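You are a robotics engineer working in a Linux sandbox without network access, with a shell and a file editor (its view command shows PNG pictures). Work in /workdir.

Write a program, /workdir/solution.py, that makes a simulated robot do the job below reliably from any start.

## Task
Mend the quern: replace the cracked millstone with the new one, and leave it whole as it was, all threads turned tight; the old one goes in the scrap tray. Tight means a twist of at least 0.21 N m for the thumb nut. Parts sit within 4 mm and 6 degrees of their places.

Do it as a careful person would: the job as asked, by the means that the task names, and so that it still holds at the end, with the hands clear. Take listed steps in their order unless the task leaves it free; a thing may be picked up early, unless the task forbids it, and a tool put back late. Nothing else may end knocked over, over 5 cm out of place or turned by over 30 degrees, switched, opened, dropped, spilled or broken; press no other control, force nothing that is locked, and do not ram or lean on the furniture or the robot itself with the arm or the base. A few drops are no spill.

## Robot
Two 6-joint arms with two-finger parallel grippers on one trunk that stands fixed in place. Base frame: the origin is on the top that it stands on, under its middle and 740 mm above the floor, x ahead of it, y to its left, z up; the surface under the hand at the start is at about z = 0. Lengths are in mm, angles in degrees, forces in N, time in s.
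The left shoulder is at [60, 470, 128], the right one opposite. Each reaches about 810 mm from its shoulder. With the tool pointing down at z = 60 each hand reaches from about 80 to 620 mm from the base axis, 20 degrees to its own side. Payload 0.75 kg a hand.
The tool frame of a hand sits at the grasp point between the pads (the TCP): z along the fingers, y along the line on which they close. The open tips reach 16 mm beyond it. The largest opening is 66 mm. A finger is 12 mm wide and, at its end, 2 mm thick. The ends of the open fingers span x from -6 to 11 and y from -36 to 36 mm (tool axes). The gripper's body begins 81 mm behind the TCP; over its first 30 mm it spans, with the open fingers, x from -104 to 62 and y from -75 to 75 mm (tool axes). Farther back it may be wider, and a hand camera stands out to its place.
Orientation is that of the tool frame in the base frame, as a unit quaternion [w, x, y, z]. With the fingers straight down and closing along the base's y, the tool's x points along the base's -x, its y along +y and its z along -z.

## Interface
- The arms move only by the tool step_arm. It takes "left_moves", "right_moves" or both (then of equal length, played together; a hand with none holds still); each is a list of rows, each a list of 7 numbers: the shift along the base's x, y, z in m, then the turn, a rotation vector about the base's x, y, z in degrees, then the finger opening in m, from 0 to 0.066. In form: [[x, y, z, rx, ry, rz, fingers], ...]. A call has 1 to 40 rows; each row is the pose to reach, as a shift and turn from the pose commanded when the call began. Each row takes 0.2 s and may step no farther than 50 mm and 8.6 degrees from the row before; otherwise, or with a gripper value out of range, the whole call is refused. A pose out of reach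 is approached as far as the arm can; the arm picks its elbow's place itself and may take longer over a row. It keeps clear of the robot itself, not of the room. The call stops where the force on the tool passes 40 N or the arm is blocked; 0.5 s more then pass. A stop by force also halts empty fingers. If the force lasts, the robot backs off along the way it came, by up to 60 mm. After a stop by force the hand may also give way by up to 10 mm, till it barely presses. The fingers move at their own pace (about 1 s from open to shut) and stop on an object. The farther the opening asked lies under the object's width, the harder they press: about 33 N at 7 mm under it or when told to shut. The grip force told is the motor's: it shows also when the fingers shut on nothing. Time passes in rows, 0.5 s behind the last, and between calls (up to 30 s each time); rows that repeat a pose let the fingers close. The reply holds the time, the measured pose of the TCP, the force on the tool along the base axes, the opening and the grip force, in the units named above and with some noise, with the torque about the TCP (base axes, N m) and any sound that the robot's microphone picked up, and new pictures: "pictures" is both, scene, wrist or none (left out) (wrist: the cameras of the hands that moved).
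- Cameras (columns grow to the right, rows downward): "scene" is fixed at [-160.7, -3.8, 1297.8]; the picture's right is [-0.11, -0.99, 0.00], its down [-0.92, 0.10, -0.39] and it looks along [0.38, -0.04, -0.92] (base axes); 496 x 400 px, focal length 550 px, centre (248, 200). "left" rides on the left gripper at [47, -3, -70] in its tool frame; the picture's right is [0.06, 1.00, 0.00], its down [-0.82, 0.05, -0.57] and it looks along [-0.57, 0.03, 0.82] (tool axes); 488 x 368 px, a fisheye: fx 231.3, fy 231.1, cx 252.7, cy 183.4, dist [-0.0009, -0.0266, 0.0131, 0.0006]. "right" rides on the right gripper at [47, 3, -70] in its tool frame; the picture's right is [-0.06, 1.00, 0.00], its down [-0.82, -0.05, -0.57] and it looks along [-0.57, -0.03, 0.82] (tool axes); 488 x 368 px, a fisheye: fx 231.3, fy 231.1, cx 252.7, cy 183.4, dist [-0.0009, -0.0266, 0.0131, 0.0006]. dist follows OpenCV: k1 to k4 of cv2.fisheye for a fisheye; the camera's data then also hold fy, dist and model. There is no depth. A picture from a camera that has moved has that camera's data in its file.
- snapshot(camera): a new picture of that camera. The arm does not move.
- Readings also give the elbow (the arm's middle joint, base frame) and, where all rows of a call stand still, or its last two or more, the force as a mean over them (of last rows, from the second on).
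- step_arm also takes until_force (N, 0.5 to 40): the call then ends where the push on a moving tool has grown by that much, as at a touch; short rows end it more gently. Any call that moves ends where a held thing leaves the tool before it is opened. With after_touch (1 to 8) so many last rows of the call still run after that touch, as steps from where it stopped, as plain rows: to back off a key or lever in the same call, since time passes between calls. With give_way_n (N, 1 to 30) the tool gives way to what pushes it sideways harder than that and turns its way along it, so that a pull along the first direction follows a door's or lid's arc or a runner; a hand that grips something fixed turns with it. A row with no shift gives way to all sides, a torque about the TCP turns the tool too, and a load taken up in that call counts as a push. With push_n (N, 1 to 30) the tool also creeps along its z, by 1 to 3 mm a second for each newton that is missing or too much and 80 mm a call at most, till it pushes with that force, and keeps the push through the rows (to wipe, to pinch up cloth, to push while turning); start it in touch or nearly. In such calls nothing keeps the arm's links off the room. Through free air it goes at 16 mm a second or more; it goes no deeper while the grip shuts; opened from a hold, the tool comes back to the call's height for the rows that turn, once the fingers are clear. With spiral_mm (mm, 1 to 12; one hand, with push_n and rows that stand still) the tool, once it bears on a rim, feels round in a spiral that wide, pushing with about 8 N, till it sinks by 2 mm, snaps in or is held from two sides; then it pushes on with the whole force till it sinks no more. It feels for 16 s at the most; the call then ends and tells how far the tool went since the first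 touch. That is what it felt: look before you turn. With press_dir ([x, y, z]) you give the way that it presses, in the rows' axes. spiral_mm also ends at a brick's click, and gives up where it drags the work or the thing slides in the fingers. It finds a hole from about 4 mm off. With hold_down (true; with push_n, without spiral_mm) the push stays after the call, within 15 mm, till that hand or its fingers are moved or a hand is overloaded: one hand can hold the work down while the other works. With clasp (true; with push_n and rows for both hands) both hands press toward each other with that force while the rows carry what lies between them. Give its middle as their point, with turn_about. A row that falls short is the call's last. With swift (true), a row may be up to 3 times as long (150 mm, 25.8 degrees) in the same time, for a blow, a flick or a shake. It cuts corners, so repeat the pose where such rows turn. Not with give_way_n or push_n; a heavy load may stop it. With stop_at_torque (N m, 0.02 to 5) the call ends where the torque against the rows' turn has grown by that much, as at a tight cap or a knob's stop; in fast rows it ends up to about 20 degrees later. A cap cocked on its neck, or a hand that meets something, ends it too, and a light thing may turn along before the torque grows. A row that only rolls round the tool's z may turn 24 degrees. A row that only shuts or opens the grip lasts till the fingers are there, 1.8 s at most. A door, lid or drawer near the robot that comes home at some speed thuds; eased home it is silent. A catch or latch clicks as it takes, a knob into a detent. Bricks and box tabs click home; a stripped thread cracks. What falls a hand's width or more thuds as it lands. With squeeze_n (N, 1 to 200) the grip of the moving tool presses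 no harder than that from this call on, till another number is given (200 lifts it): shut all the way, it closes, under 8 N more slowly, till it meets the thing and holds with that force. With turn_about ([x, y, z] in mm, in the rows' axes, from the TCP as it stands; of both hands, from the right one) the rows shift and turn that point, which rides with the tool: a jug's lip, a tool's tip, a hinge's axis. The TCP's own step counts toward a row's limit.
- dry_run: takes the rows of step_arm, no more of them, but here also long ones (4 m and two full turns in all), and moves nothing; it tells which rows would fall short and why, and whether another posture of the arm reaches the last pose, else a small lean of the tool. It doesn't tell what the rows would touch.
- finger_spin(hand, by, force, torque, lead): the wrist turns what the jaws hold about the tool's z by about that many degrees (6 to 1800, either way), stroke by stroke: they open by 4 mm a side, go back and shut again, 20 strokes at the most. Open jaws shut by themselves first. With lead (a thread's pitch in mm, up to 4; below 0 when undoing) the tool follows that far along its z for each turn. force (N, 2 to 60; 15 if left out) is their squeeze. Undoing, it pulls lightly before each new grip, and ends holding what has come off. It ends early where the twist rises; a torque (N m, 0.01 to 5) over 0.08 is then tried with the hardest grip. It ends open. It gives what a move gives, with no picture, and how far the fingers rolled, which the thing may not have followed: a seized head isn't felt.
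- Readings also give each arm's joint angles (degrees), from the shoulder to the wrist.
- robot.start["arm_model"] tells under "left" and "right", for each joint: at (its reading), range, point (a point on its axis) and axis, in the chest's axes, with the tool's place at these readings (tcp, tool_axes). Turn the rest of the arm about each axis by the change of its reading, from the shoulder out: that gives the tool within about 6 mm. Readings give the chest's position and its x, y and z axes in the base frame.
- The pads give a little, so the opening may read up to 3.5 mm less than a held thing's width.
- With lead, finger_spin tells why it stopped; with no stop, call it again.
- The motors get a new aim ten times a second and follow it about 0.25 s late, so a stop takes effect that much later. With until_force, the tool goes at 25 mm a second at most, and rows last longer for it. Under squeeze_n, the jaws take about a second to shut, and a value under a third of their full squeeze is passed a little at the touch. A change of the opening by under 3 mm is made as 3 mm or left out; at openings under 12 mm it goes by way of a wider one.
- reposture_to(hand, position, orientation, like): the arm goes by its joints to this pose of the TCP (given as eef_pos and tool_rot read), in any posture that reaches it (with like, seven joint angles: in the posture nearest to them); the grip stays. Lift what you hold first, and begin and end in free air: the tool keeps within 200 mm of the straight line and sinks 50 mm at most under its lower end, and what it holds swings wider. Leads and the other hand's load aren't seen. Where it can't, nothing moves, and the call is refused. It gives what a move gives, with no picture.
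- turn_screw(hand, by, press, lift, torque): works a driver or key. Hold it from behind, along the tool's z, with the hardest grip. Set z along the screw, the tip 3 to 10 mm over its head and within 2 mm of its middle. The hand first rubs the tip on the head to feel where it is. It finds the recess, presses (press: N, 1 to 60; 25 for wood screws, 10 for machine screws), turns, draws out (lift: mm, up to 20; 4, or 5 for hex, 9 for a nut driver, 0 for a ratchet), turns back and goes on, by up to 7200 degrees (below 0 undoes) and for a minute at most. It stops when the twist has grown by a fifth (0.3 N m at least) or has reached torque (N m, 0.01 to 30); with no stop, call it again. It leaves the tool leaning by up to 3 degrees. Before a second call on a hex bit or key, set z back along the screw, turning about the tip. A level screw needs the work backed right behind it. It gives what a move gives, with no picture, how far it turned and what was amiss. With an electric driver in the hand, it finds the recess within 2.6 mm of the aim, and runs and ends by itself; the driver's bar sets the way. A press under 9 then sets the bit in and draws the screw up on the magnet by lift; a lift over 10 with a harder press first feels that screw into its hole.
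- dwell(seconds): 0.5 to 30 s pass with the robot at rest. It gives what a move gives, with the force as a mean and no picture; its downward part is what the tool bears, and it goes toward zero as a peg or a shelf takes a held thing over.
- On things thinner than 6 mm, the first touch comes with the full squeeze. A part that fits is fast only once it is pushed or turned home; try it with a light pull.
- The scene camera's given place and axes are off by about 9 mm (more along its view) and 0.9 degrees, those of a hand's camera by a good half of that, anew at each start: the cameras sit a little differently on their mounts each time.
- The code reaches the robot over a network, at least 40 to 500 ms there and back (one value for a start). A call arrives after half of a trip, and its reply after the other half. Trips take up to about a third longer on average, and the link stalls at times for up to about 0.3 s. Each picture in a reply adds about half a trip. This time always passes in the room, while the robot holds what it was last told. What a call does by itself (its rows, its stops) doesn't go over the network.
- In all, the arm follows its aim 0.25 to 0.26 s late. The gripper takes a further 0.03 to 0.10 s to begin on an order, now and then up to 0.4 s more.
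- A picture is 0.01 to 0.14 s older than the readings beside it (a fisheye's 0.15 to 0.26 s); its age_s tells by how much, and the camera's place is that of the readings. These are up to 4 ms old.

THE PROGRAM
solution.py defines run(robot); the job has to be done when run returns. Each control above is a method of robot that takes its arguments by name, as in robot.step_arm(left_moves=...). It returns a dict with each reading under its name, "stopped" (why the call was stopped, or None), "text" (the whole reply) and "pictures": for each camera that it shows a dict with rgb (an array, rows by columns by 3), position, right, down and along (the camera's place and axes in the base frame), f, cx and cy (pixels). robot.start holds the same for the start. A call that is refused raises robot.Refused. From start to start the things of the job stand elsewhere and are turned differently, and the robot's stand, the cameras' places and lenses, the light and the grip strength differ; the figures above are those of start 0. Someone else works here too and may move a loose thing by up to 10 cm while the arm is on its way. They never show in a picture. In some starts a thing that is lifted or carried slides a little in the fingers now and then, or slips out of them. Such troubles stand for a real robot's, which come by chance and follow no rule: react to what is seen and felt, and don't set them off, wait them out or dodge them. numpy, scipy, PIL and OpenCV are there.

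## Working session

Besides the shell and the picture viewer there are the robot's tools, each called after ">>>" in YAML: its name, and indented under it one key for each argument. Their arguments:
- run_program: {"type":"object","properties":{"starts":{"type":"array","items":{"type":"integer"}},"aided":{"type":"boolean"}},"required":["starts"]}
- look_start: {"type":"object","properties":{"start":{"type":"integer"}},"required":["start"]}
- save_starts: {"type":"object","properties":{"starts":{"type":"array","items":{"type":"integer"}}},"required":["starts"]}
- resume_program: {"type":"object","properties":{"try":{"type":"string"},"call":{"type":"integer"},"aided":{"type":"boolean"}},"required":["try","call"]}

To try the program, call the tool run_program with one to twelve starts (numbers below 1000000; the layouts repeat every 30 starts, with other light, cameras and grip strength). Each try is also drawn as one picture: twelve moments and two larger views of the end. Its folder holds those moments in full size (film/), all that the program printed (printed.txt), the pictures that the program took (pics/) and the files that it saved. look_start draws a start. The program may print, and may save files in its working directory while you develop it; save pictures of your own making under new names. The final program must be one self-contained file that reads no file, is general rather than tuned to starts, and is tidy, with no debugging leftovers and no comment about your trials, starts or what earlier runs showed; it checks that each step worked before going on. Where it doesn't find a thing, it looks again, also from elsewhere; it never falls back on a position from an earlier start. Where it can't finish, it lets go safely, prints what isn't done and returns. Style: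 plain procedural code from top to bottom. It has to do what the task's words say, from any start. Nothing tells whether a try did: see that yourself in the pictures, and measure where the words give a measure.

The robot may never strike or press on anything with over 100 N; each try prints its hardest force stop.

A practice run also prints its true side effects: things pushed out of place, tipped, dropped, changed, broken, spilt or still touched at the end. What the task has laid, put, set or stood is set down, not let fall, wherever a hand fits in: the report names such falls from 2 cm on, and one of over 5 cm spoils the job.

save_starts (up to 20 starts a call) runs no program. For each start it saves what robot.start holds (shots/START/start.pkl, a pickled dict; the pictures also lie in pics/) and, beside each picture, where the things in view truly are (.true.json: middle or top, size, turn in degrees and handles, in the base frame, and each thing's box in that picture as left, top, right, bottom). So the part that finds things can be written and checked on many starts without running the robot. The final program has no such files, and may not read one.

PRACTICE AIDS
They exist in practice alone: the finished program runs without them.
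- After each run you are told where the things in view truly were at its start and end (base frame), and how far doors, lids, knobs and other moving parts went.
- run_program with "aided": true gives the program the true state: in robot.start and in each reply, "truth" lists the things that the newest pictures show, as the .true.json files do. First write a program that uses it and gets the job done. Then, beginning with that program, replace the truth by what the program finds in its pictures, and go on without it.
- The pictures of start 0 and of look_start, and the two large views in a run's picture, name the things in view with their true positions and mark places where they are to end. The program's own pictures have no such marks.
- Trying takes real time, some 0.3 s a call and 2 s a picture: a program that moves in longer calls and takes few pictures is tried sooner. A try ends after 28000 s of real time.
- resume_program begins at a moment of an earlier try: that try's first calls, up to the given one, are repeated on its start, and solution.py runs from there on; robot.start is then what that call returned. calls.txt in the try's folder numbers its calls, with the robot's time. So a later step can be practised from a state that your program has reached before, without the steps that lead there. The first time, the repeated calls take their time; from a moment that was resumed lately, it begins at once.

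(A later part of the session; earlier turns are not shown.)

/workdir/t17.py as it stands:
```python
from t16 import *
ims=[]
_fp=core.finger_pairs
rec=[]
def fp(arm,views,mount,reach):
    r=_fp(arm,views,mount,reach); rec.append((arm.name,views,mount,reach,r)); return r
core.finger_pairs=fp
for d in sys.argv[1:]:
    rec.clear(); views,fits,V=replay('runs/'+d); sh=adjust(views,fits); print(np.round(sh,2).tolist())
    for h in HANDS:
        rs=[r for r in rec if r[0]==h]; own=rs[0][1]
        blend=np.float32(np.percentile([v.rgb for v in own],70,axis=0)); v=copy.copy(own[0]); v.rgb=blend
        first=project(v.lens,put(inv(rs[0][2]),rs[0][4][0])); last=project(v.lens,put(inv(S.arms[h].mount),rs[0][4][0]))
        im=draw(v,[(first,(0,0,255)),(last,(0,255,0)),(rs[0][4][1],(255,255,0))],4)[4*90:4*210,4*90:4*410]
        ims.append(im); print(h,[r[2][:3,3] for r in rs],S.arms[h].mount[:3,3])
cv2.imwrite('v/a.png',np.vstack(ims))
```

```bash
cd /workdir; cat src/f_parts.py src/h_job.py
```

```text
# ---------------------------------------------------------------- the parts

def make_grasp(anchor, pad, width, hang, turns=range(0, 360, 15), lean=45):
    """A way to hold a part: at its point anchor, by the tool's point pad, across its width.

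    The hand may stand at these turns and lean that much, and the part then hangs so far below the TCP."""
    return SimpleNamespace(anchor=anchor, pad=np.array(pad, float), width=width, hang=hang, turns=turns, lean=lean)


def make_part(name, solids, marks, tints, period, **handling):
    """marks: points that show its colour; tints: means and spreads of log red/green and log blue/green.

    It is carried in its grasp, and got out of an awkward place in the makeshift one.
    Going onto the spindle, it may catch and should rest so high over its seat."""
    return SimpleNamespace(name=name, solids=solids, marks=np.array(marks, float), tints=np.array(tints),
                           period=period, at=None, home=None, mounted=False, **handling)


def stacked(*layers):
    """The solids of parts that sit on one axis, each at its height."""
    return [(*solid[:-2], solid[-2] + z, solid[-1] + z) for solids, z in layers for solid in solids]


def make_parts():
    red, face = [(1.25, -0.6, 0.4, 0.7), (0.55, -0.08, 0.22, 0.15)], circle(0, 0, 34, 23, 12)[0]
    bar = np.array([(-70, 0, 14), (-63, 9, 14), (-63, -9, 14), (-55, 0, 14), (-30, 0, 7), (30, 0, 7), (48, 0, 7)])
    hub, rim = ((0, 0, 37), (3, 0, 6), 26, 48), ((0, 0, 8), (0.3, 0, 12.3), 30, 21)
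    stone = dict(grasp=make_grasp(*hub), makeshift=make_grasp(*hub), squeeze=200, heavy=True, spare=28, wobble=4,
                 seat=STONE_SEAT, catch=SPINDLE_TOP - STONE_SEAT, rest=0)
    S.base = make_part("quern base", BASE, circle(0, 0, 72, 26, 12)[0], [(0.6, -0.9, 0.3, 0.5)], 90)
    S.old = make_part("cracked millstone", STONE, face, [(0.2, -0.65, 0.2, 0.3)], 120, **stone)
    S.new = make_part("new millstone", STONE, face, [(-0.02, 0.0, 0.12, 0.15)], 120, **stone)
    S.crank = make_part("crank", CRANK, bar, red, 360, grasp=make_grasp((0, 0, 18.5), (2.5, 0, 0), 30, 26, (0, 180)),
                        makeshift=make_grasp((75.3, 0, 36), (2.5, 0, 7), 19.4, 75, (70, 90, 110, 250, 270, 290)),
                        squeeze=200, heavy=False, spare=10, wobble=2, seat=CRANK_SEAT, catch=8, rest=0)
    S.nut = make_part("thumb nut", NUT, circle(0, 0, 9.5, 12.5, 8)[0], [(0.28, -1.4, 0.2, 0.7)], 15,
                      grasp=make_grasp(*rim, lean=8), makeshift=make_grasp(*rim), squeeze=20, heavy=False, spare=0,
                      wobble=0.6, seat=NUT_SEAT, catch=SPINDLE_TOP - NUT_SEAT, rest=8.3)
    S.tray = make_part("scrap tray", TRAY, circle(0, 0, 54, 4, 12)[0], [(0.02, -0.1, 0.12, 0.15)], 90, wobble=0.3)
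    whole = stacked((BASE, 0), (STONE, STONE_SEAT), (CRANK, CRANK_SEAT), (NUT, NUT_SEAT))
    S.whole = make_part("quern", whole, bar + [0, 0, CRANK_SEAT], red, 360)
    S.parts = [S.base, S.old, S.new, S.crank, S.nut, S.tray]


def screens(part):
    """The other parts, which may hide some of this one."""
    return [(p.solids, p.at) for p in S.parts if p is not part and p is not S.tray and p.at is not None]


def track_quern(view, anywhere=True):
    """Follows the quern, which slides easily, with all that sits on it. Tells whether it was seen."""
    T, sure = refine([view], BASE, S.base.at, [4, 4, 2, 0.2, 0.2, 3], screens(S.base))
    log("quern seen %.2f" % sure, show(T))
    if sure < 0.55 and anywhere:
        guesses = around(view, S.base, S.base.at[:3, 3], 100)
        T, sure = max((T, sure), search(view, S.base, guesses, [8, 8, 2, 0.2, 0.2, 8]), key=lambda fit: fit[1])
    if sure < 0.4:
        return False
    T = pose(T[:3, 3], (0, 0, yaw_of(S.base.at) + wrap(yaw_of(T) - yaw_of(S.base.at), 90)))
    for part in S.parts:
        if part.mounted:
            part.at = T @ inv(S.base.at) @ part.at
    S.base.at = T
    return True


def observe(view, part, spread, radius=0.0, guesses=()):
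    """Updates a part's pose from a view; if need be, it tries the guesses and searches that far round."""
    best = refine([view], part.solids, part.at, spread, screens(part))
    if best[1] < 0.65:
        fits = [best] + [refine([view], part.solids, T, spread, screens(part)) for T in guesses]
        fits = [(T, share * min(1, 0.5 + 2.5 * painted(view, part, T))) for T, share in fits]
        if not part.mounted:
            guesses = [part.at, *guesses] + (around(view, part, part.at[:3, 3], radius) if radius else [])
            fits.append(search(view, part, guesses, spread, screens(part), beside_quern))
        best = max(fits, key=lambda fit: fit[1])
    log(part.name, "seen %.2f" % best[1], show(best[0]), "change", gap(best[0], part.at))
    if best[1] > 0.45:
        part.at = best[0]
    return best[1] > 0.45


def tilt_stone(view, stone):
    """Finds how a loose stone leans, as it does across the board's edge. Tells whether it was seen."""
    level = pose(put(stone.at, (0, 0, 23)), (0, 0, yaw_of(stone.at)))
    guesses = [stone.at] + [level @ spin(side) @ pose(turn=(tilt, 0, 0)) @ spin(-side) @ up(-23)
                            for tilt in (7, 14) for side in range(0, 360, 45)]
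    fits = [refine([view], STONE[:2], T, [15, 15, 4, 5, 5, 0.1], screens(stone)) for T in guesses]
    T, sure = max(fits, key=lambda fit: fit[1] + 0.06 * (fit is fits[0]))
    log("stone tilt %.2f" % sure, show(T))
    if sure > 0.6:
        stone.at = T
    return sure > 0.6


def turn_stone(view, stone):
    """Finds how a stone is turned, from its three feed holes and its square."""
    def score(T):
        P, found, normals, weight = pairs = match(view, STONE[2:], T, 3, screens(stone) + [(STONE[:2], T)])
        return np.sum(weight * np.exp(-(misfit(view.lens, inv(view.at) @ T, pairs) / 1.5) ** 2) - 0.3)

    best = max((stone.at @ spin(angle) for angle in range(0, 360, 4)), key=score)
    fits = [refine([view], STONE, best @ spin(angle), [1, 1, 1, 1, 1, 5], screens(stone), reaches=(4, 3, 2, 2))[0]
            for angle in (0, 120, 240)]
    log("stone turn", [(round(yaw_of(T)), round(score(T), 1)) for T in fits])
    stone.at = max(fits, key=score)


def overview():
    """A view from the scene camera, with the hands out of the way."""
    for arm in S.arms.values():
        withdraw(arm)
    return photo()


def bare_board(view):
    """A 4 mm grid of points at the board's height, and at which of them the scene camera sees the blue board."""
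    x, y = np.meshgrid(np.arange(0.0, 600, 4), np.arange(-460.0, 460, 4), indexing="ij")
    P = np.stack([x, y, 0 * x + BOARD_Z], -1)
    pixels = project(view.lens, put(inv(view.at), P))
    colour = cv2.remap(cv2.GaussianBlur(view.rgb, (0, 0), 1), np.float32(pixels), None, cv2.INTER_LINEAR)
    blue = np.log((colour[..., 2] + 4) / (colour[..., 0] + 4))
    ring = abs(np.linalg.norm(P - S.base.at[:3, 3], axis=2) - 125) < 10
    bare = blue > np.percentile(blue[ring], 70) - 0.2
    bare &= colour[..., 2] > 0.6 * np.median(colour[ring & bare, 2])
    bare = cv2.morphologyEx(np.uint8(bare), cv2.MORPH_CLOSE, np.ones((2, 2)))
    _, labels, stats, middles = cv2.connectedComponentsWithStats(bare)
    return P, bare * ((stats[:, cv2.CC_STAT_AREA] > 300) & (middles[:, 1] > 20))[labels]


def beside_quern(T):
    return apart(T, S.base.at) > 90 or T[2, 3] > S.base.at[2, 3] + 20


def spot(view, part):
    """The likeliest pose of a loose part within the arms' reach in a view from high up, and how sure it is."""
    def in_reach(T, slack=0):
        return 70 - slack < T[0, 3] < 520 + slack and abs(T[1, 3]) < 480 + slack

    centre, radius = ((290, 0), 450) if view.arm is None else (put(view.arm.at, (-110, 0, 0))[:2], 200)
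    guesses = [T for T in around(view, part, np.array([*centre, BOARD_Z]), radius) if in_reach(T, 50)]
    T, sure = search(view, part, guesses, [30, 30, 0.1, 0.1, 0.1, 10], allowed=lambda T: in_reach(T) and beside_quern(T))
    log(part.name, "spotted %.2f" % sure, show(T))
    return T, sure


def free_places(view, arm):
    """A free place on the board for the crank and one for the nut, within the arm's reach."""
    P, bare = bare_board(view)
    room = 4 * cv2.distanceTransform(np.pad(bare, 1), cv2.DIST_L2, 5)[1:-1, 1:-1]
    distance = np.linalg.norm(P - S.base.at[:3, 3], axis=2)
    ahead, inward = np.moveaxis((P - arm.points[0])[..., :2] * [1, -np.sign(arm.points[0][1])], 2, 0)
    reach, swing = np.hypot(ahead, inward), np.degrees(np.arctan2(inward, ahead))
    cost = (0.02 * distance + 0.5 * (175 - distance).clip(0) + (reach - 500).clip(0) + (200 - reach).clip(0)
            + (P[..., 0] - 440).clip(0) + (100 - P[..., 0]).clip(0) + 6 * (swing - INWARD + 10).clip(0))
    options = []
    for yaw in np.arange(0, 180, 15):
        along = spin(yaw)[:2, 0] / 4
        fit = np.min([np.roll(room, np.round(k * along).astype(int), (0, 1)) - margin
                      for k, margin in ((-65, 20), (-30, 15), (0, 28), (30, 15), (65, 20))], 0).clip(None, 25) - cost
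        for index in np.argsort(-fit, None)[:200:20]:
            crank = pose(P.reshape(-1, 3)[index], (0, 0, yaw))
            local = put(inv(crank), P)
            beside = np.hypot((abs(local[..., 0]) - 65).clip(0), local[..., 1]) - 20
            nut = (np.minimum(room, beside) - 20).clip(None, 25) - cost
            options.append((min(fit.flat[index], nut.max()) + 0.1 * (fit.flat[index] + nut.max()), crank,
                            pose(P.reshape(-1, 3)[nut.argmax()])))
    return max(options, key=lambda option: option[0])[1:]


# ---------------------------------------------------------------- the job

def prepare(robot):
    """Calibrates the arms and finds the quern, the new stone and the tray."""
    S.robot, S.scene_fix, S.eye = robot, np.eye(4), robot.start["pictures"]["scene"]["position"]
    make_parts()
    S.arms = {hand: make_arm(hand, robot.start) for hand in HANDS}
    for arm in S.arms.values():
        withdraw(arm)
        align_command(arm)
    calibrate()
    for part in (S.old, S.crank, S.nut):
        part.at, part.mounted = S.base.at @ up(part.seat), True
    find_again(S.new)
    find_again(S.tray)


def nearest_arm(part):
    return min(S.arms.values(), key=lambda arm: stretch(arm, part.at))


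def work_with(arm):
    for other in S.arms.values():
        if other is not arm:
            withdraw(other)


def fetch_fallen(arm, part):
    """Finds a part that has left the fingers: on the spindle, or loose."""
    grip(arm, JAWS)
    fell, part.mounted = part.at, over_spindle(part.at) > 0 or apart(part.at, S.base.at) < 20
    glide(arm, leaned(arm, up(30) @ arm.at), 15)
    if part.mounted:
        part.at = pose(put(S.base.at, (0, 0, part.seat + part.rest)), (0, 0, yaw_of(fell)))
        part.mounted = look_at(arm, part)
    if not part.mounted:
        part.at = pose((*fell[:2, 3], BOARD_Z), (0, 0, yaw_of(fell)))
        if not look_at(arm, part, 120):
            find_again(part)


def rearrange(arm, part, goal):
    """Puts a loose part down anew, because the arm cannot take it to the goal as it lies.

    The crank or the nut goes to a free place; a stone is turned so that the arm only has to swing it."""
    if part.mounted or part.grasp is part.makeshift:
        raise Stuck(f"the {part.name} cannot be taken from where it lies")
    usual, part.grasp = part.grasp, part.makeshift
    if part.heavy:
        turned = part.at @ spin(yaw_of(goal) - yaw_of(swung(arm, part, goal)))
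        shift(arm, part, lambda: turned, lambda arm: set_down(arm, turned))
    else:
        park(nearest_arm(part), part, free_places(overview(), arm)[part is S.nut])
    part.grasp = usual
    work_with(arm)


def shift(arm, part, place, deliver):
    """Takes a part to the goal that place() gives and deliver() reaches; fetches it again if that fails."""
    work_with(arm)
    for _ in range(10):
        try:
            if arm.load is None:
                if not pick(arm, part, place):
                    rearrange(arm, part, place())
                    continue
                lift(arm)
            elif over_spindle(part.at) > 0:
                lift(arm)
            if deliver(arm):
                return
            if arm.load is None:
                fetch_fallen(arm, part)
        except Slipped:
            print(f"The {part.name} slipped out of the fingers; looking for it.")
            fetch_fallen(arm, part)
        if deliver is mount and seated(part):
            return
    raise Stuck(f"the {part.name} could not be put in its place")


def park(arm, part, place):
    """Lays the crank or the nut aside on the board."""
    def deliver(arm):
        nonlocal place
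        if set_down(arm, best_turn(arm, place, range(0, 360, 180 if part is S.crank else 15))):
            return True
        place = free_places(overview(), arm)[part is S.nut]
        return False

    def goal():
        near = swung(arm, part, place)
        return near if part is S.nut else place @ spin(180 * (abs(wrap(yaw_of(near) - yaw_of(place))) > 90))

    shift(arm, part, goal, deliver)


def in_tray():
    x, y, z = put(inv(S.tray.at), S.old.at[:3, 3])
    return max(abs(x), abs(y)) < 24 and z < 12 and tilt_of(S.old.at) < 10


def scrap(arm):
    """Looks past the held stone for the tray and stands the stone in it."""
    for _ in range(4):
        T, expected = up(75) @ best_turn(arm, S.tray.at, range(0, 360, 15)) @ inv(arm.held), S.tray.at
        travel(arm, leaned(arm, pose(T[:3, 0] * [-85, -85, 0]) @ T))
        view = photo(arm)
        check_load(arm, view)
        if not observe(view, S.tray, [15, 15, 2, 0.3, 0.3, 15], 120):
            find_again(S.tray)
        elif apart(S.tray.at, expected) < 30:
            break
    if not set_down(arm, best_turn(arm, S.tray.at @ up(4), range(0, 360, 15))):
        return False
    return look_at(arm, S.tray, 120) and in_tray()


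def take_off_nut():
    arm = nearest_arm(S.base)
    S.crank_place, nut_place = free_places(overview(), arm)
    park(arm, S.nut, nut_place)


def take_off_crank():
    park(nearest_arm(S.base), S.crank, S.crank_place)


def scrap_old_stone():
    arm = nearest_arm(S.tray)
    shift(arm, S.old, lambda: swung(arm, S.old, S.tray.at @ up(4)), scrap)


def fit_new_stone():
    shift(nearest_arm(S.new), S.new, lambda: seat_of(S.new), mount)


def fit_crank():
    shift(nearest_arm(S.base), S.crank, lambda: seat_of(S.crank), mount)


def fit_nut():
    arm = nearest_arm(S.base)
    shift(arm, S.nut, lambda: swung(arm, S.nut, seat_of(S.nut)), mount)
    screw_down(arm)


def put_back(arm):
    """Stands the held part where it was picked up or, if it came off the quern, on what is under it."""
    part = arm.load
    if part.home is not None:
        lift(arm, 5)
        set_down(arm, part.home)
    if arm.load is not None:
        lower(arm, pose((*part.at[:2, 3], BOARD_Z), (0, 0, yaw_of(part.at))), 20)


def let_go():
    """Sets down whatever a hand still holds and takes both hands clear."""
    for arm in S.arms.values():
        try:
            if arm.load is not None:
                put_back(arm)
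        except (Stuck, Slipped, S.robot.Refused) as trouble:
            print(f"The {arm.name} hand could not set its load down: {trouble}.")
        try:
            arm.load = None
            grip(arm, JAWS)
            withdraw(arm)
        except (Stuck, S.robot.Refused) as trouble:
            print(f"The {arm.name} hand could not be taken clear: {trouble}.")


STEPS = [("take off the thumb nut", take_off_nut), ("take off the crank", take_off_crank),
         ("put the cracked stone in the scrap tray", scrap_old_stone), ("fit the new stone", fit_new_stone),
         ("fit the crank", fit_crank), ("fit and tighten the thumb nut", fit_nut)]


def run(robot):
    done = 0
    try:
        prepare(robot)
        for _, action in STEPS:
            action()
            done += 1
        print("The quern is mended.")
    except (Stuck, robot.Refused) as trouble:
        print(f"Stopped: {trouble}. Not done: " + "; ".join(name for name, _ in STEPS[done:]) + ".")
    let_go()
```

```bash
cd /workdir; cat src/g_hands.py
```

```text
# ---------------------------------------------------------------- choosing a hold

def hold_of(part, turn, lean=0.0):
    """The tool's pose in the part's frame when it holds the part, with the fingertips equally low at any lean."""
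    dip = 9 * np.sin(np.radians(abs(lean))) - (TIP - part.grasp.pad[2]) * (1 - np.cos(np.radians(lean)))
    return up(dip) @ pose(part.grasp.anchor) @ spin(turn) @ pose(turn=(0, -lean, 0)) @ DOWN @ pose(-part.grasp.pad)


def clearance(P, part):
    """The least distance of points from the things that stand round a part."""
    least = 99.0
    for other in S.parts:
        x, y, z = put(inv(other.at), P).T
        for kind, *size in other.solids if other is not part else ():
            if kind in ("box", "slot"):
                aside = np.hypot(x - x.clip(*size[:2]), y - y.clip(*size[2:4]))
            else:
                aside = np.hypot(x - size[0], y - size[1]) - size[2] if len(size) == 5 else np.hypot(x, y) - size[1]
            least = min(least, np.hypot(aside.clip(0), (z - size[-1]).clip(0)).min())
    return least


def over_spindle(at):
    """How far a part at this pose has to rise to be clear of the spindle."""
    return max(0.0, S.base.at[2, 3] + SPINDLE_TOP - at[2, 3]) if apart(at, S.base.at) < 20 else 0.0


def awkwardness(arm, part, hold, places):
    """How ill a hold suits the places of a part; infinite if the arm lacks the reach or the hand the room."""
    wrist, pitch, room, finger_room = 0.0, 90.0, 99.0, 99.0
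    for at in places[::-1]:
        outward = spin(heading(arm, at))[:3, 0] * part.spare
        for T in (pose(outward) @ up(max(25, over_spindle(at) + 16)) @ at @ hold, at @ hold):
            q = joints_for(arm, T, 5)
            if q is None:
                return np.inf
            wrist, pitch = max(wrist, abs(q[5])), min(pitch, q[4])
        hull = put(at @ hold, HAND_HULL)
        room = min(room, clearance(hull, part), hull[:, 2].min() - BOARD_Z)
        if apart(at, S.base.at) > 20:
            finger_room = min(finger_room, clearance(put(at @ hold, FINGER_EDGES), part))
    if min(room, finger_room) < 4:
        return np.inf
    return (10 * max(0, 20 - room) + 10 * max(0, 9 - finger_room) + 0.1 * wrist + 2 * max(0, wrist - 140)
            + 2 * max(0, 30 - pitch))


def choose_hold(arm, part, goal):
    """The most upright hold in which the arm can take the part from where it is to the goal, or None."""
    for lean in range(0, part.grasp.lean + 1, 4):
        options = [(hold_of(part, turn, side * lean), 30 * (side < 0) + 20 * (part is S.crank and turn > 0))
                   for turn in part.grasp.turns for side in ((1, -1) if lean else (1,))]
        costs = [awkwardness(arm, part, hold, [part.at, goal]) + extra for hold, extra in options]
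        if min(costs) < np.inf:
            return options[np.argmin(costs)][0]
    return None


def swung(arm, part, place):
    """The part's pose at a place if the arm only swings it there."""
    return pose(place[:3, 3], (0, 0, yaw_of(part.at) + heading(arm, place) - heading(arm, part.at)))


def best_turn(arm, place, angles):
    """The place, turned by that one of the angles which suits the held part best."""
    return min((place @ spin(angle) for angle in angles), key=lambda at: awkwardness(arm, arm.load, inv(arm.held), [at]))


# ---------------------------------------------------------------- picking and placing

def holds(arm, part):
    return -4 < arm.width - part.grasp.width < 2


def height_of(part):
    """How far a part stands above its seat on the quern."""
    return part.at[2, 3] - S.base.at[2, 3] - part.seat


def look_at(arm, part, radius=0.0):
    """Updates a part's pose, and the quern's if the part sits on it, from the hand's camera."""
    view = photo(arm)
    if part.mounted:
        if not track_quern(view):
            return False
        part.at = pose((*S.base.at[:2, 3], part.at[2, 3]), (0, 0, yaw_of(part.at)))
        lifted, turned = [up(z) @ part.at for z in (-8, -4, 4, 8)], [part.at @ spin(a) for a in range(8, part.period, 8)]
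        return any(observe(view, part, [0.7, 0.7, 3, 0.3, 0.3, 4], guesses=guesses) for guesses in (lifted, turned))
    seen = observe(view, part, [15, 15, 3, part.wobble, part.wobble, 15], radius)
    if radius and part.solids is STONE:
        seen |= tilt_stone(view, part)
        if seen and part is S.new:
            turn_stone(view, part)
    return seen


def lookouts():
    """Views of the work, one after another: from the scene camera, and from each hand at several places."""
    yield overview()
    for arm in S.arms.values():
        for x, y in LOOKOUTS:
            travel(arm, leaned(arm, aim(arm, (x, y * np.sign(arm.points[0][1]), 250))))
            yield photo(arm)
        yield overview()


def find_again(part):
    """Looks all round for a lost part, till it is seen well, and takes the best sighting."""
    best = part.at, 0.0
    for view in lookouts():
        sighting = (None, float(track_quern(view))) if part.mounted else spot(view, part)
        best = max(best, sighting, key=lambda fit: fit[1])
        if best[1] > 0.6:
            break
    for arm in S.arms.values():
        withdraw(arm)
    if best[1] < 0.42:
        raise Stuck(f"the {part.name} was not found")
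    if not part.mounted:
        part.at = best[0]


def close_in(arm, part, hold):
    """Brings the open fingers round the part by sight. Tells whether they got there."""
    for _ in range(4):
        settle(arm, part.at @ hold, 0.9, 1.3, 5)
        if not look_at(arm, part):
            return False
        error = gap(part.at @ hold, arm.at)
        if np.hypot(*error[:2]) < 1.4 and -2 - 1.5 * part.heavy < error[2] < 2 and np.linalg.norm(error[3:]) < 2.5:
            return True
        if np.linalg.norm(error) > 10:
            break
    return False


def take(arm, part):
    part.home = None if part.mounted else part.at
    arm.load, arm.held, part.mounted = part, inv(arm.at) @ part.at, False
    return True


def pick(arm, part, place):
    """Finds the part with the hand's camera and grips it in a way that suits the goal which place() gives.

    Tells whether there is such a way."""
    if part is S.nut and part.mounted:
        return unscrew(arm)
    for _ in range(6):
        arm.fingers, expected = JAWS, part.at
        hold = choose_hold(arm, part, place())
        hold = choose_hold(arm, part, part.at) if hold is None else hold
        if hold is None:
            return False
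        travel(arm, leaned(arm, up(45 if part.mounted else 85) @ part.at @ hold))
        if not look_at(arm, part, 120):
            find_again(part)
            continue
        if apart(part.at, expected) > 25:
            continue
        hold, expected = choose_hold(arm, part, place()), part.at
        if hold is None:
            return False
        if np.linalg.norm(gap(part.at @ hold, arm.at)[3:]) > 25:
            glide(arm, leaned(arm, up(45 if part.mounted else 85) @ part.at @ hold))
        glide(arm, up(25) @ part.at @ hold, 15)
        seen = look_at(arm, part, 10) and np.linalg.norm(gap(part.at, expected)) < 15
        if not seen or joints_for(arm, up(4) @ part.at @ hold) is None:
            continue
        glide(arm, up(4) @ part.at @ hold, 8)
        if close_in(arm, part, hold):
            grip(arm, 0, part.squeeze)
            if holds(arm, part):
                return take(arm, part)
            grip(arm, JAWS)
        glide(arm, leaned(arm, up(40) @ arm.at), 15)
    raise Stuck(f"the {part.name} could not be gripped")


def check_load(arm, view=None):
    """Makes sure that the hand still holds its part and, from a view, finds how it sits in the fingers."""
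    part = arm.load
    if not holds(arm, part):
        arm.load = None
        raise Slipped(part.name)
    if view is None:
        return
    pads = arm.at @ up(10)
    slid = [up(-drop) @ pads @ pose((x, 0, 0), (0, tip, 0)) @ inv(pads) @ part.at for drop in (0, 4, 8, -4)
            for x, tip in ((0, 0), (-4, 0), (4, 0), (0, -7), (0, 7), (0, -15), (0, 15), (0, -25), (0, 25))]
    if observe(view, part, [2, 2, 2, part.wobble, part.wobble, 3], guesses=slid):
        arm.held = inv(arm.at) @ part.at


def lift(arm, height=20.0):
    """Raises the held part straight up, step by step, till it is clear of its support."""
    start, height = arm.at, max(height, over_spindle(arm.load.at) + 8)
    for _ in range(16):
        risen = arm.at[2, 3] - start[2, 3]
        if risen > height:
            return check_load(arm, photo(arm))
        glide(arm, leaned(arm, up(min(risen + (10 if risen < 3 else 20), height + 6)) @ start), 6)
        check_load(arm)
    raise Stuck(f"the {arm.load.name} does not lift")


def lower(arm, goal, depth):
    """Lowers the held part to the goal, and that far past it. Tells whether it came to bear on something."""
    T, free, lag, eased = goal @ inv(arm.held), None, 0.0, lead(arm)
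    for _ in range(40):
        above = arm.at[2, 3] - T[2, 3]
        if above < -depth:
            break
        stride = np.clip(0.7 * (above - 5), 3, 20)
        glide(arm, up(above - stride) @ T, max(4, stride / 3))
        check_load(arm)
        sunk = above - (arm.at[2, 3] - T[2, 3])
        lag = lag + stride - sunk if sunk < 0.4 * stride else 0.0
        if lag > 7 or free is not None and arm.force[2] > free + 6.5:
            send(arm, [arm.q] * 2, offset=eased)
            return True
        if not lag:
            free, eased = arm.force[2] if free is None else (free + arm.force[2]) / 2, lead(arm)
    return False


def release(arm):
    """Opens the fingers and takes them up off the part."""
    arm.load = None
    grip(arm, JAWS)
    glide(arm, leaned(arm, up(45) @ arm.at), 15)


def set_down(arm, goal):
    """Stands the held part on a level place. Tells whether it did; if something is in the way, it keeps it."""
    part = arm.load
    travel(arm, leaned(arm, up(30) @ goal @ inv(arm.held)))
    check_load(arm, photo(arm))
    for _ in range(2):
        lower(arm, leaned(arm, goal @ inv(arm.held)) @ arm.held, 15)
        check_load(arm, photo(arm))
        if part.at[2, 3] < goal[2, 3] + 8:
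            release(arm)
            return look_at(arm, part, 40)
    lift(arm, 30)
    return False


# ---------------------------------------------------------------- onto the spindle

def seat_of(part):
    """Where a part belongs on the quern as that stands now."""
    if part is S.crank:
        turn = wrap(yaw_of(S.new.at) - yaw_of(S.base.at), 90)
        return pose((*S.new.at[:2, 3], S.base.at[2, 3] + CRANK_SEAT), (0, 0, yaw_of(S.base.at) + turn))
    return S.base.at @ up(part.seat) @ spin(yaw_of(part.at) - yaw_of(S.base.at) if part is S.nut else 0)


def seated(part):
    """Whether a part rests on the spindle at its height and turned as it belongs."""
    turn = wrap(yaw_of(part.at) - yaw_of(seat_of(part)))
    return part.mounted and abs(height_of(part) - part.rest) < 3.2 and abs(turn) < 4.5


def regard(arm):
    """Finds from one picture how the held part sits in the fingers and where the quern stands."""
    view = photo(arm)
    check_load(arm, view)
    seen = track_quern(view, arm.load is not S.new or apart(S.new.at, S.base.at) > 40)
    if seen and arm.load is S.crank:
        observe(view, S.new, [0.7, 0.7, 0.3, 0.3, 0.3, 0.5])
    return seen


def step_aside(arm, T):
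    """The pose T, moved so that the camera sees past the held stone, as far as the shoulder bears that."""
    for distance in (70, 50, 30):
        aside = pose(T[:3, 0] * [-distance, -distance, 0]) @ T
        q = joints_for(arm, aside)
        if q is not None and lever(arm, q) < BURDEN:
            return aside
    return T


def survey_seat(arm):
    """Looks past the held part at the quern, then brings the part over the spindle."""
    part = arm.load
    for _ in range(4):
        T, expected = up(SPINDLE_TOP - part.seat + 14) @ seat_of(part) @ inv(arm.held), S.base.at
        travel(arm, aim(arm, T[:3, 3]) if part is S.nut else step_aside(arm, T) if part is S.new else T)
        if not regard(arm):
            track_quern(overview())
        elif apart(S.base.at, expected) < 15:
            return travel(arm, up(SPINDLE_TOP - part.seat + 14) @ seat_of(part) @ inv(arm.held), 15)
    raise Stuck("the quern was not found")


def hover(arm, height, across):
    """Holds the part that high over its seat, in line with the spindle, by sight."""
    part = arm.load
    for _ in range(4):
        settle(arm, up(height) @ seat_of(part) @ inv(arm.held), across, 2.0, 6)
        regard(arm)
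        error = gap(up(height) @ seat_of(part), part.at)
        log("hover", error)
        if np.hypot(*error[:2]) < 1.5 * across and np.linalg.norm(error[3:]) < 1.5:
            return


def feel(arm):
    """Lets the robot feel for the fit with a small spiral, pressing straight down."""
    send(arm, [arm.q] * 2, push_n=5, spiral_mm=3, press_dir=[0, 0, -1])
    check_load(arm)


def slip_on(arm):
    """Slips the held part down the spindle till it rests. Tells whether it got there."""
    part = arm.load
    tip, passed = SPINDLE_TOP - part.seat, (part.catch + max(part.rest, part.catch - 10)) / 2
    if part.catch < tip - 5:
        hover(arm, tip + 6, 1.0)
        lower(arm, up(part.catch + 8) @ seat_of(part), 0)
    hover(arm, part.catch + 6, 0.6)
    for attempt in range(3):
        bears = lower(arm, up(part.catch) @ seat_of(part), 12)
        if not bears:
            lower(arm, up(part.rest) @ seat_of(part), 12)
        regard(arm)
        log("slip_on", attempt, bears, height_of(part)); tr("millstone", "quern crank", "thumb nut", "quern base")
        if height_of(part) < part.rest + 3.2:
            return True
        if height_of(part) > passed and attempt < 2:
            feel(arm)
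    return False


def mount(arm):
    """Puts the held part on the spindle. Tells whether it sits there; if it does not fit, the hand keeps it."""
    part = arm.load
    survey_seat(arm)
    if not slip_on(arm):
        lift(arm, 5)
        return False
    part.mounted = True
    release(arm)
    part.at = up(part.rest) @ seat_of(part) if part is not S.new else pose(seat_of(part)[:3, 3], (0, 0, yaw_of(part.at)))
    return look_at(arm, part) and seated(part)


# ---------------------------------------------------------------- the thread

def nut_hold(arm):
    """The hold on the mounted nut with the wrist as it stands."""
    return inv(S.nut.at) @ pose(S.nut.at[:3, 3]) @ hold_of(S.nut, yaw_of(arm.at) + 180)


def grip_nut(arm, wrist, squeeze):
    """Rolls the open hand to that wrist angle and grips the nut on the spindle."""
    arm.fingers = NUT_JAWS
    for _ in range(6):
        above = up(25) @ S.nut.at @ nut_hold(arm)
        if apart(arm.at, above) > 6:
            travel(arm, aim(arm, above[:3, 3]))
            align_command(arm)
            if not look_at(arm, S.nut):
                find_again(S.nut)
            continue
        if abs(wrist - rolled(arm)) > 5:
            over_crank = arm.at[2, 3] - TIP - S.base.at[2, 3] - NUT_SEAT
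            if over_crank < 10:
                glide(arm, up(12 - over_crank) @ arm.at, 6)
            roll(arm, wrist - rolled(arm))
        if close_in(arm, S.nut, nut_hold(arm)):
            grip(arm, 0, squeeze)
            if holds(arm, S.nut):
                return
            grip(arm, NUT_JAWS)
        glide(arm, up(25) @ arm.at, 15)
        if not look_at(arm, S.nut):
            find_again(S.nut)
    raise Stuck("the thumb nut could not be gripped")


def unscrew(arm):
    """Undoes the nut stroke by stroke till a light pull takes it off the thread. The hand keeps it."""
    for _ in range(14):
        grip_nut(arm, -STROKE, S.nut.squeeze)
        height, held = height_of(S.nut), inv(arm.at) @ S.nut.at
        roll(arm, STROKE - rolled(arm))
        log("stroke from", height); tr("thumb nut", "quern base")
        if height > S.nut.rest - 1.2 and holds(arm, S.nut):
            here, free = arm.at, lead(arm)
            glide(arm, up(9) @ here, 4)
            if holds(arm, S.nut) and arm.at[2, 3] - here[2, 3] > 1.5 and arm.force[2] > -8:
                S.nut.at = arm.at @ held
                return take(arm, S.nut)
            send(arm, [arm.q] * 2, offset=free)
        grip(arm, NUT_JAWS)
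    raise Stuck("the thumb nut does not come off")


def pull_tight(arm):
    """Turns the seated nut on by small steps. Tells whether it has borne the full twist."""
    for _ in range(20):
        if not holds(arm, S.nut) or rolled(arm) < -STROKE - 6:
            break
        if arm.twist > TIGHT:
            return True
        roll(arm, -1.5)
    return False


def screw_down(arm):
    """Turns the nut down stroke by stroke, and tight."""
    align_command(arm)
    for _ in range(16):
        seated = height_of(S.nut) < 1.2
        grip_nut(arm, STROKE / 2 if seated else STROKE, 200 if height_of(S.nut) < 3.5 else S.nut.squeeze)
        height = height_of(S.nut)
        if height > S.nut.rest - 1:
            glide(arm, up(-3) @ arm.at, 4)
        stopped = roll(arm, -STROKE - rolled(arm), 5 if height < 3.2 else 20, stop_at_torque=SEATED)["stopped"]
        tight = stopped and height < 3.2 and pull_tight(arm)
        log("stroke from", height, stopped, tight, arm.twist); tr("thumb nut", "quern base")
        grip(arm, NUT_JAWS)
        if stopped:
            glide(arm, up(22) @ arm.at, 15)
            align_command(arm)
            if look_at(arm, S.nut) and tight and height_of(S.nut) < 2:
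                return
    raise Stuck("the thumb nut does not go tight")
```

```bash
cd /workdir; cat hx.py stub.py final.py sm.py lg.sh drift.py vw.py ed.py build.sh; ls runs | tail -70 | tr '\n' ' '; ls v | head -80 | tr '\n' ' '; df -h /workdir | tail -1
```

```text
"""dev harness: logging proxy, checkpoints, truth comparison"""
import sys, pickle, time, copy, os
sys.path.insert(0, '/workdir')
import numpy as np
import core
from core import *
np.set_printoptions(precision=1, suppress=True, linewidth=200)
class Proxy:
    def __init__(s, robot):
        s.r = robot; s.start = robot.start; s.Refused = robot.Refused; s.n = 0; s.log = []; s.T = {}; s.f = open('log.txt', 'w'); s.last = robot.start; s.t0 = time.time(); s.cpu = time.process_time()
        s.note(robot.start)
    def note(s, r):
        for t in r.get('truth') or []: s.T[t['name']] = t
    def __getattr__(s, name):
        def f(**kw):
            r = getattr(s.r, name)(**kw); s.n += 1; s.note(r)
            if 'time' in r: s.last = r
            s.log.append((s.n, name, kw, dict(r)))
            h = 'left' if 'left_moves' in kw or kw.get('hand') == 'left' else 'right' if 'right_moves' in kw or kw.get('hand') == 'right' else None
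            line = f"{s.n} {name} t={r.get('time')} " + ' '.join(f'{k}={v}' for k, v in kw.items() if not k.endswith('_moves') and k not in ('pictures', 'position', 'orientation'))
            if h:
                a = copy.copy(S.arms[h]); read_arm(a, r)
                line += f" {h[0]} rows={len(kw.get(h+'_moves', []))} at={a.at[:3,3]} tilt={gap(a.at, spin(yaw_of(a.at)+180)@DOWN)[3:5]} j7={a.q[5]:.1f} F={r[h+'_wrist_force']} T={r[h+'_torque']} w={r[h+'_grip_width']}/{r[h+'_grip_force']}"
            if r.get('stopped'): line += ' STOPPED ' + r['stopped']
            for l in r['text'].split('\n'):
                k = l.split(':')[0]
                if not (k.startswith(('time', 'stops so far', 'chest', 'left_', 'right_', 'taken', 'stopped')) or 'joints allow' in k): line += ' # ' + l
            print(line, file=s.f, flush=True)
            return r
        return f
def log(*a):
    print('   ', *a, file=S.robot.f, flush=True)
def say(*a):
    print(*a); log(*a)
def tr(*names):
    for n in names:
        t = S.robot.T.get(n)
        if t: log('truth', n, t['centre'], 'yaw', t['yaw'], 'tilt', t['tilt'])
def save(name):
    d = {k: v for k, v in S.__dict__.items() if k != 'robot'}
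    pickle.dump((S.robot.n, d), open(f'ck_{name}.pkl', 'wb')); say('CHECKPOINT', name, S.robot.n)
def load(robot, path):
    n, d = pickle.load(open('/workdir/runs/' + path, 'rb')); S.__dict__.update(d); S.robot = Proxy(robot); S.robot.n = n
def finish():
    pickle.dump((S.robot.start, S.robot.log), open('log.pkl', 'wb'))
    say('calls', S.robot.n, 'real', round(time.time() - S.robot.t0), 'cpu', round(time.process_time() - S.robot.cpu))
def show(T): return f"{T[:3,3]} yaw {yaw_of(T):.1f} tilt {tilt_of(T):.1f}"
def draw(view, items, scale=3):
    im = cv2.resize(view.rgb[:, :, ::-1].copy(), None, fx=scale, fy=scale, interpolation=cv2.INTER_CUBIC).clip(0,255)
    im = (255*(im/255.)**0.7).astype(np.uint8)
    m=cv2.resize(view.clear,None,fx=scale,fy=scale,interpolation=cv2.INTER_NEAREST)
    cv2.drawContours(im,cv2.findContours(m,cv2.RETR_LIST,cv2.CHAIN_APPROX_NONE)[0],-1,(255,0,255),1)
    for px, col in items:
        for x, y in px:
            if abs(x) < 2000 and abs(y) < 2000: cv2.circle(im, (int(round((x+.5)*scale-.5)), int(round((y+.5)*scale-.5))), 1, col, -1)
    return im
core.log = log; core.show = show; core.say = say; core.tr = tr; core.save = save
VIEWS = []
_photo = core.photo
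def photo(arm=None):
    v = _photo(arm); v.n = S.robot.n; v.state = {p.name: (None if p.at is None else p.at.copy(), p.mounted) for p in S.parts}; v.tool = None if arm is None else arm.at.copy()
    VIEWS.append(v); return v
core.photo = photo
_finish = finish
def finish():
    pickle.dump([copy.copy(v) for v in VIEWS], open('views.pkl', 'wb')); _finish()

def reload_parts():
    old = {p.name: p for p in S.parts}; make_parts()
    for p in S.parts: p.at, p.mounted = old[p.name].at, old[p.name].mounted
    for a in S.arms.values():
        if a.load is not None: a.load = [p for p in S.parts if p.name == a.load.name][0]
_observe = core.observe
def observe(view, part, *a, **k):
    r = _observe(view, part, *a, **k); view.after = {p.name: (None if p.at is None else p.at.copy(), p.mounted) for p in S.parts}; return r
core.observe = observe

ALL = ('quern base', 'millstone', 'cracked millstone', 'quern crank', 'thumb nut', 'scrap tray')
def devrun(robot, ck=None, first=0, before=None):
    try:
        if ck:
            load(robot, ck); reload_parts()
            if before: before()
        else:
            prepare(Proxy(robot)); log([(a.offsets, a.mount[:3, 3]) for a in S.arms.values()], show(S.base.at)); tr(*ALL); save('0')
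        for k, (name, action) in enumerate(STEPS):
            if k >= first:
                action(); tr(*ALL); save(str(k + 1))
        say('mended')
        let_go()
    finally:
        finish()

def resync():
    """after resuming in the middle of a step: take the arms as they stand"""
    call('dwell', seconds=0.5)
    for a in S.arms.values():
        a.command, a.slack, a.load = a.q - [0, 0.4, 0.2, 0, 0, 0], SLACK / 2, None
        a.fingers = min(66, a.width)
        align_command(a)
def choose(robot, table):
    t = robot.dwell(seconds=0.5)['time']
    def when(run, n): return float([l.split()[1] for l in open(f'/workdir/runs/{run}/calls.txt') if l.split()[0] == str(n)][0])
    run, n, k, before = min(table, key=lambda e: abs(when(e[0], e[1]) + 1 - t))
    print('resuming', run, n, k)
    devrun(robot, f'{run}/ck_{k}.pkl', k, before)
import sys; sys.path.insert(0, '/workdir')
from hx import *
def run(robot): devrun(robot)
import re
src = open('/workdir/core.py').read().split('\n')
out = [l for l in src if not re.match(r'\s*(log|tr|say|save)\(', l)]
text = '\n'.join(out).rstrip('\n') + '\n'
assert not re.search(r'\b(log|tr|show|say|save)\(', text.replace('np.log(', ''))
open('/workdir/solution.py', 'w').write(text)
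print(len(out), 'lines; longest', max(map(len, out)))
"""sm.py runs... : compact summary"""
import sys,re,glob
for run in sys.argv[1:]:
  for d in sorted(glob.glob('/workdir/runs/'+run+'*')):
    try: L=open(d+'/log.txt').read().split('\n')
    except FileNotFoundError: print(d,'no log'); continue
    print('==',d.split('/')[-1]); n=0; ck=[]; low=[]; other=[]; fmax=(0,0); hov=0; t=0
    for l in L:
        m=re.match(r'(\d+) (\w+) t=([\d.]+|None)',l)
        if m:
            n=int(m[1]); t=m[3] if m[3]!='None' else t
            f=re.search(r'F=\[([^\]]*)\]',l)
            if f: fmax=max(fmax,(round(sum(float(x)**2 for x in f[1].split(','))**.5),n))
            if 'STOPPED' in l and 'torque grew' not in l: other.append(f'{n} '+l[l.index('STOPPED'):][:90])
            if ' # ' in l and 'reposture' not in l: other.append(f'{n} '+l[l.index(' # '):][:110])
            continue
        l=l.strip()
        if l.startswith('CHECKPOINT'): ck.append(l.split()[2])
        m=re.search(r'^(.*) (seen|spotted) ([\d.]+)',l)
        if m and float(m[3])<0.5: low.append(f'{n}:{m[1].split()[-1]}:{m[3]}')
        if l.startswith('slip_on'): w=l.split(); other.append(f'{n} on{w[1]}{w[2][0]} {float(w[3]):.1f}')
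        if l.startswith('stroke from') and 'True' in l: other.append(f'{n} tight {l.split()[-1]}')
        if l.startswith(('!','mended','calls')): other.append(f'{n} {l}')
    print(' ck',' '.join(ck),'t',t,'fmax',fmax); 
    if low: print(' low',' '.join(low[:25]))
    print(' ',' | '.join(other[:30]))
    p=[l for l in open(d+'/printed.txt').read().split('\n') if l and not l.startswith(('CHECK','mended','calls'))]
    if p: print('  P:',' / '.join(x.strip() for x in p[-4:])[:400])
#!/bin/sh
# lg.sh run from to
awk -v a=${2:-0} -v b=${3:-99999} '/^[0-9]/{n=$1} n>=a&&n<=b' /workdir/runs/$1/log.txt | grep -v '^[0-9]* dwell\|^[0-9]* snapshot' | sed 's/step_arm //; s/ t=[0-9.]* //; s/ T=\[[^,]*,[^,]*,\([^]]*\)\]/ Tz=\1/; s/squeeze_n=200//; s/  */ /g' | cut -c1-${4:-260}
import glob,re,sys,numpy as np
for f in sorted(glob.glob('runs/*/log.txt')):
    if f[5:8] < sys.argv[1]: continue
    out=[];last=None;first=None;cks=[]
    for l in open(f):
        m=re.search(r'truth quern base \[(.*?), (.*?), .*yaw (\S+)',l)
        if m:
            last=np.array([float(x) for x in m.groups()]); first=last if first is None else first
        if 'CHECKPOINT' in l and last is not None:
            cks.append((l.split()[1],last))
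    if cks:
        p=first;s=''
        for k,c in cks:
            d=c-p;p=c
            if k!='0': s+=f' {k}:{np.hypot(*d[:2]):4.0f}/{d[2]:3.0f}'
        d=last-first
        print(f[5:-8].ljust(14),f'total {np.hypot(*d[:2]):4.0f} {d[2]:4.0f} |',s)
"""vw.py run n1 n2 ... : montage of views (by call number) with the outlines known AFTER the view (state of next view) """
from hx import *
import argparse
a=argparse.ArgumentParser(); a.add_argument('run'); a.add_argument('n',type=int,nargs='*'); a.add_argument('-s',type=float,default=2); a.add_argument('-c',type=int,default=2); a.add_argument('-x',type=int,nargs=4); a.add_argument('-o',action='store_true')
a=a.parse_args(); make_parts()
V=pickle.load(open(f'runs/{a.run}/views.pkl','rb'))
if not a.n: print([(v.n, v.arm.name[0] if v.arm else 's') for v in V]); sys.exit()
ims=[]
for n in a.n:
    v=min(V,key=lambda v:abs(v.n-n)); items=[]
    st=getattr(v,'after',v.state)
    for p in S.parts: p.at=st[p.name][0]
    if a.o:
        for p in S.parts:
            if p.at is not None:
                P,px,_=outline(v,p.solids,p.at,screens(p)); items.append((px[usable(v,px)],(0,255,0)))
    im=draw(v,items,a.s)
    if a.x: im=im[int(a.x[1]*a.s):int(a.x[3]*a.s),int(a.x[0]*a.s):int(a.x[2]*a.s)]
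    im=im.copy(); cv2.putText(im,str(v.n),(4,16),0,0.6,(0,255,255),2); ims.append(im)
h=max(i.shape[0] for i in ims); w=max(i.shape[1] for i in ims)
ims=[cv2.copyMakeBorder(i,0,h-i.shape[0],0,w-i.shape[1],0) for i in ims]
while len(ims)%a.c: ims.append(np.zeros_like(ims[0]))
cv2.imwrite('v/a.png',np.vstack([np.hstack(ims[i:i+a.c]) for i in range(0,len(ims),a.c)]))
def sub(f,a,b,n=1):
    f='/workdir/src/'+f+'.py'
    s=open(f).read(); assert s.count(a)>=1,(f,a); assert n==0 or s.count(a)==n,(f,a,s.count(a)); open(f,'w').write(s.replace(a,b))
def cut(f,a,b,new):
    f='/workdir/src/'+f+'.py'
    s=open(f).read(); i=s.index(a); j=s.index(b,i) if b else len(s); open(f,'w').write(s[:i]+new+s[j:])
cd /workdir; cat $(ls src/[a-y]_*.py) > core.py
014_start6 014_start7 015_start0 016_start0 017_start0 018_start1 018_start5 021_start10 021_start11 021_start14 021_start18 021_start35 021_start4 022_start18 023_start18 024_start18 025_start18 026_start4 027_start14 028_start14 028_start15 028_start18 028_start4 029_start14 030_start34 030_start35 031_start35 031_start36 031_start37 031_start42 031_start43 031_start49 032_start35 033_start42 034_start30 034_start31 034_start38 034_start47 035_start32 035_start33 035_start39 035_start40 035_start41 035_start46 036_start32 037_start4 038_start32 038_start64 038_start65 038_start69 038_start71 038_start73 038_start74 038_start78 039_start74 040_start74 041_start73 042_start64 043_start60 043_start61 043_start62 043_start63 043_start66 043_start67 043_start68 043_start70 043_start72 043_start75 043_start76 043_start77 a.png b.png blend.pkl fits_034_start30.pkl fits_035_start40.pkl fits_043_start60.pkl fits_043_start70.pkl o3.txt rec.pkl scenes0.png scenes1.png /dev/vda        252G   25G   57G  31% /
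```

```bash
cd /workdir; export OMP_NUM_THREADS=1; time python3 t17.py 043_start70 043_start60; ls runs/*/views.pkl | wc -l; ls runs/*/ck_0.pkl | tr '\n' ' '
```

```text
[0.89, 0.81, 0.82, 0.8, 0.67, 0.73, 0.78, 0.93, 0.81, 0.8, 0.79, 0.9, 0.67, 0.62, 0.54, 0.86, 0.79, 0.77]
left [array([ 44.5,  -2.5, -68. ]), array([ 41.2,  -2. , -62.9]), array([ 38.7,  -2.1, -59.1]), array([ 37.9,  -1.2, -57.8])] [ 37.6  -1.4 -56.9]
right [array([ 47.3,   2.8, -71.9]), array([ 47.5,   1.7, -73.1]), array([ 48.2,   1. , -75.2]), array([ 48.9,   0.8, -76. ])] [ 49.1   0.7 -76.1]
[0.83, 0.87, 0.89, 0.88, 0.83, 0.79, 0.84, 0.87, 0.81, 0.84, 0.85, 0.82, 0.82, 0.78, 0.82, 0.83, 0.82, 0.79]
left [array([ 48.5,  -2.2, -69.6]), array([ 48.3,  -2.1, -69.5]), array([ 48.3,  -2.1, -69.6]), array([ 48.5,  -2.1, -69.7])] [ 48.5  -2.1 -69.7]
right [array([ 53. ,   6.2, -79.2]), array([ 52.9,   3.9, -79. ]), array([ 53. ,   4.1, -79.2]), array([ 53.2,   4.1, -79.3])] [ 53.2   4.2 -79.3]
56
runs/018_start1/ck_0.pkl runs/018_start5/ck_0.pkl runs/021_start10/ck_0.pkl runs/021_start11/ck_0.pkl runs/021_start14/ck_0.pkl runs/021_start18/ck_0.pkl runs/021_start35/ck_0.pkl runs/021_start4/ck_0.pkl runs/028_start14/ck_0.pkl runs/028_start15/ck_0.pkl runs/028_start18/ck_0.pkl runs/028_start4/ck_0.pkl runs/031_start35/ck_0.pkl runs/031_start36/ck_0.pkl runs/031_start37/ck_0.pkl runs/031_start42/ck_0.pkl runs/031_start43/ck_0.pkl runs/031_start49/ck_0.pkl runs/034_start30/ck_0.pkl runs/034_start31/ck_0.pkl runs/034_start38/ck_0.pkl runs/034_start47/ck_0.pkl runs/035_start32/ck_0.pkl runs/035_start33/ck_0.pkl runs/035_start39/ck_0.pkl runs/035_start40/ck_0.pkl runs/035_start41/ck_0.pkl runs/035_start46/ck_0.pkl runs/038_start32/ck_0.pkl runs/038_start64/ck_0.pkl runs/038_start65/ck_0.pkl runs/038_start69/ck_0.pkl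 runs/038_start71/ck_0.pkl runs/038_start73/ck_0.pkl runs/038_start74/ck_0.pkl runs/038_start78/ck_0.pkl runs/043_start60/ck_0.pkl runs/043_start61/ck_0.pkl runs/043_start62/ck_0.pkl runs/043_start63/ck_0.pkl runs/043_start66/ck_0.pkl runs/043_start67/ck_0.pkl runs/043_start68/ck_0.pkl runs/043_start70/ck_0.pkl runs/043_start72/ck_0.pkl runs/043_start75/ck_0.pkl runs/043_start76/ck_0.pkl runs/043_start77/ck_0.pkl 
real	0m10.493s
user	0m9.035s
sys	0m1.404s
```

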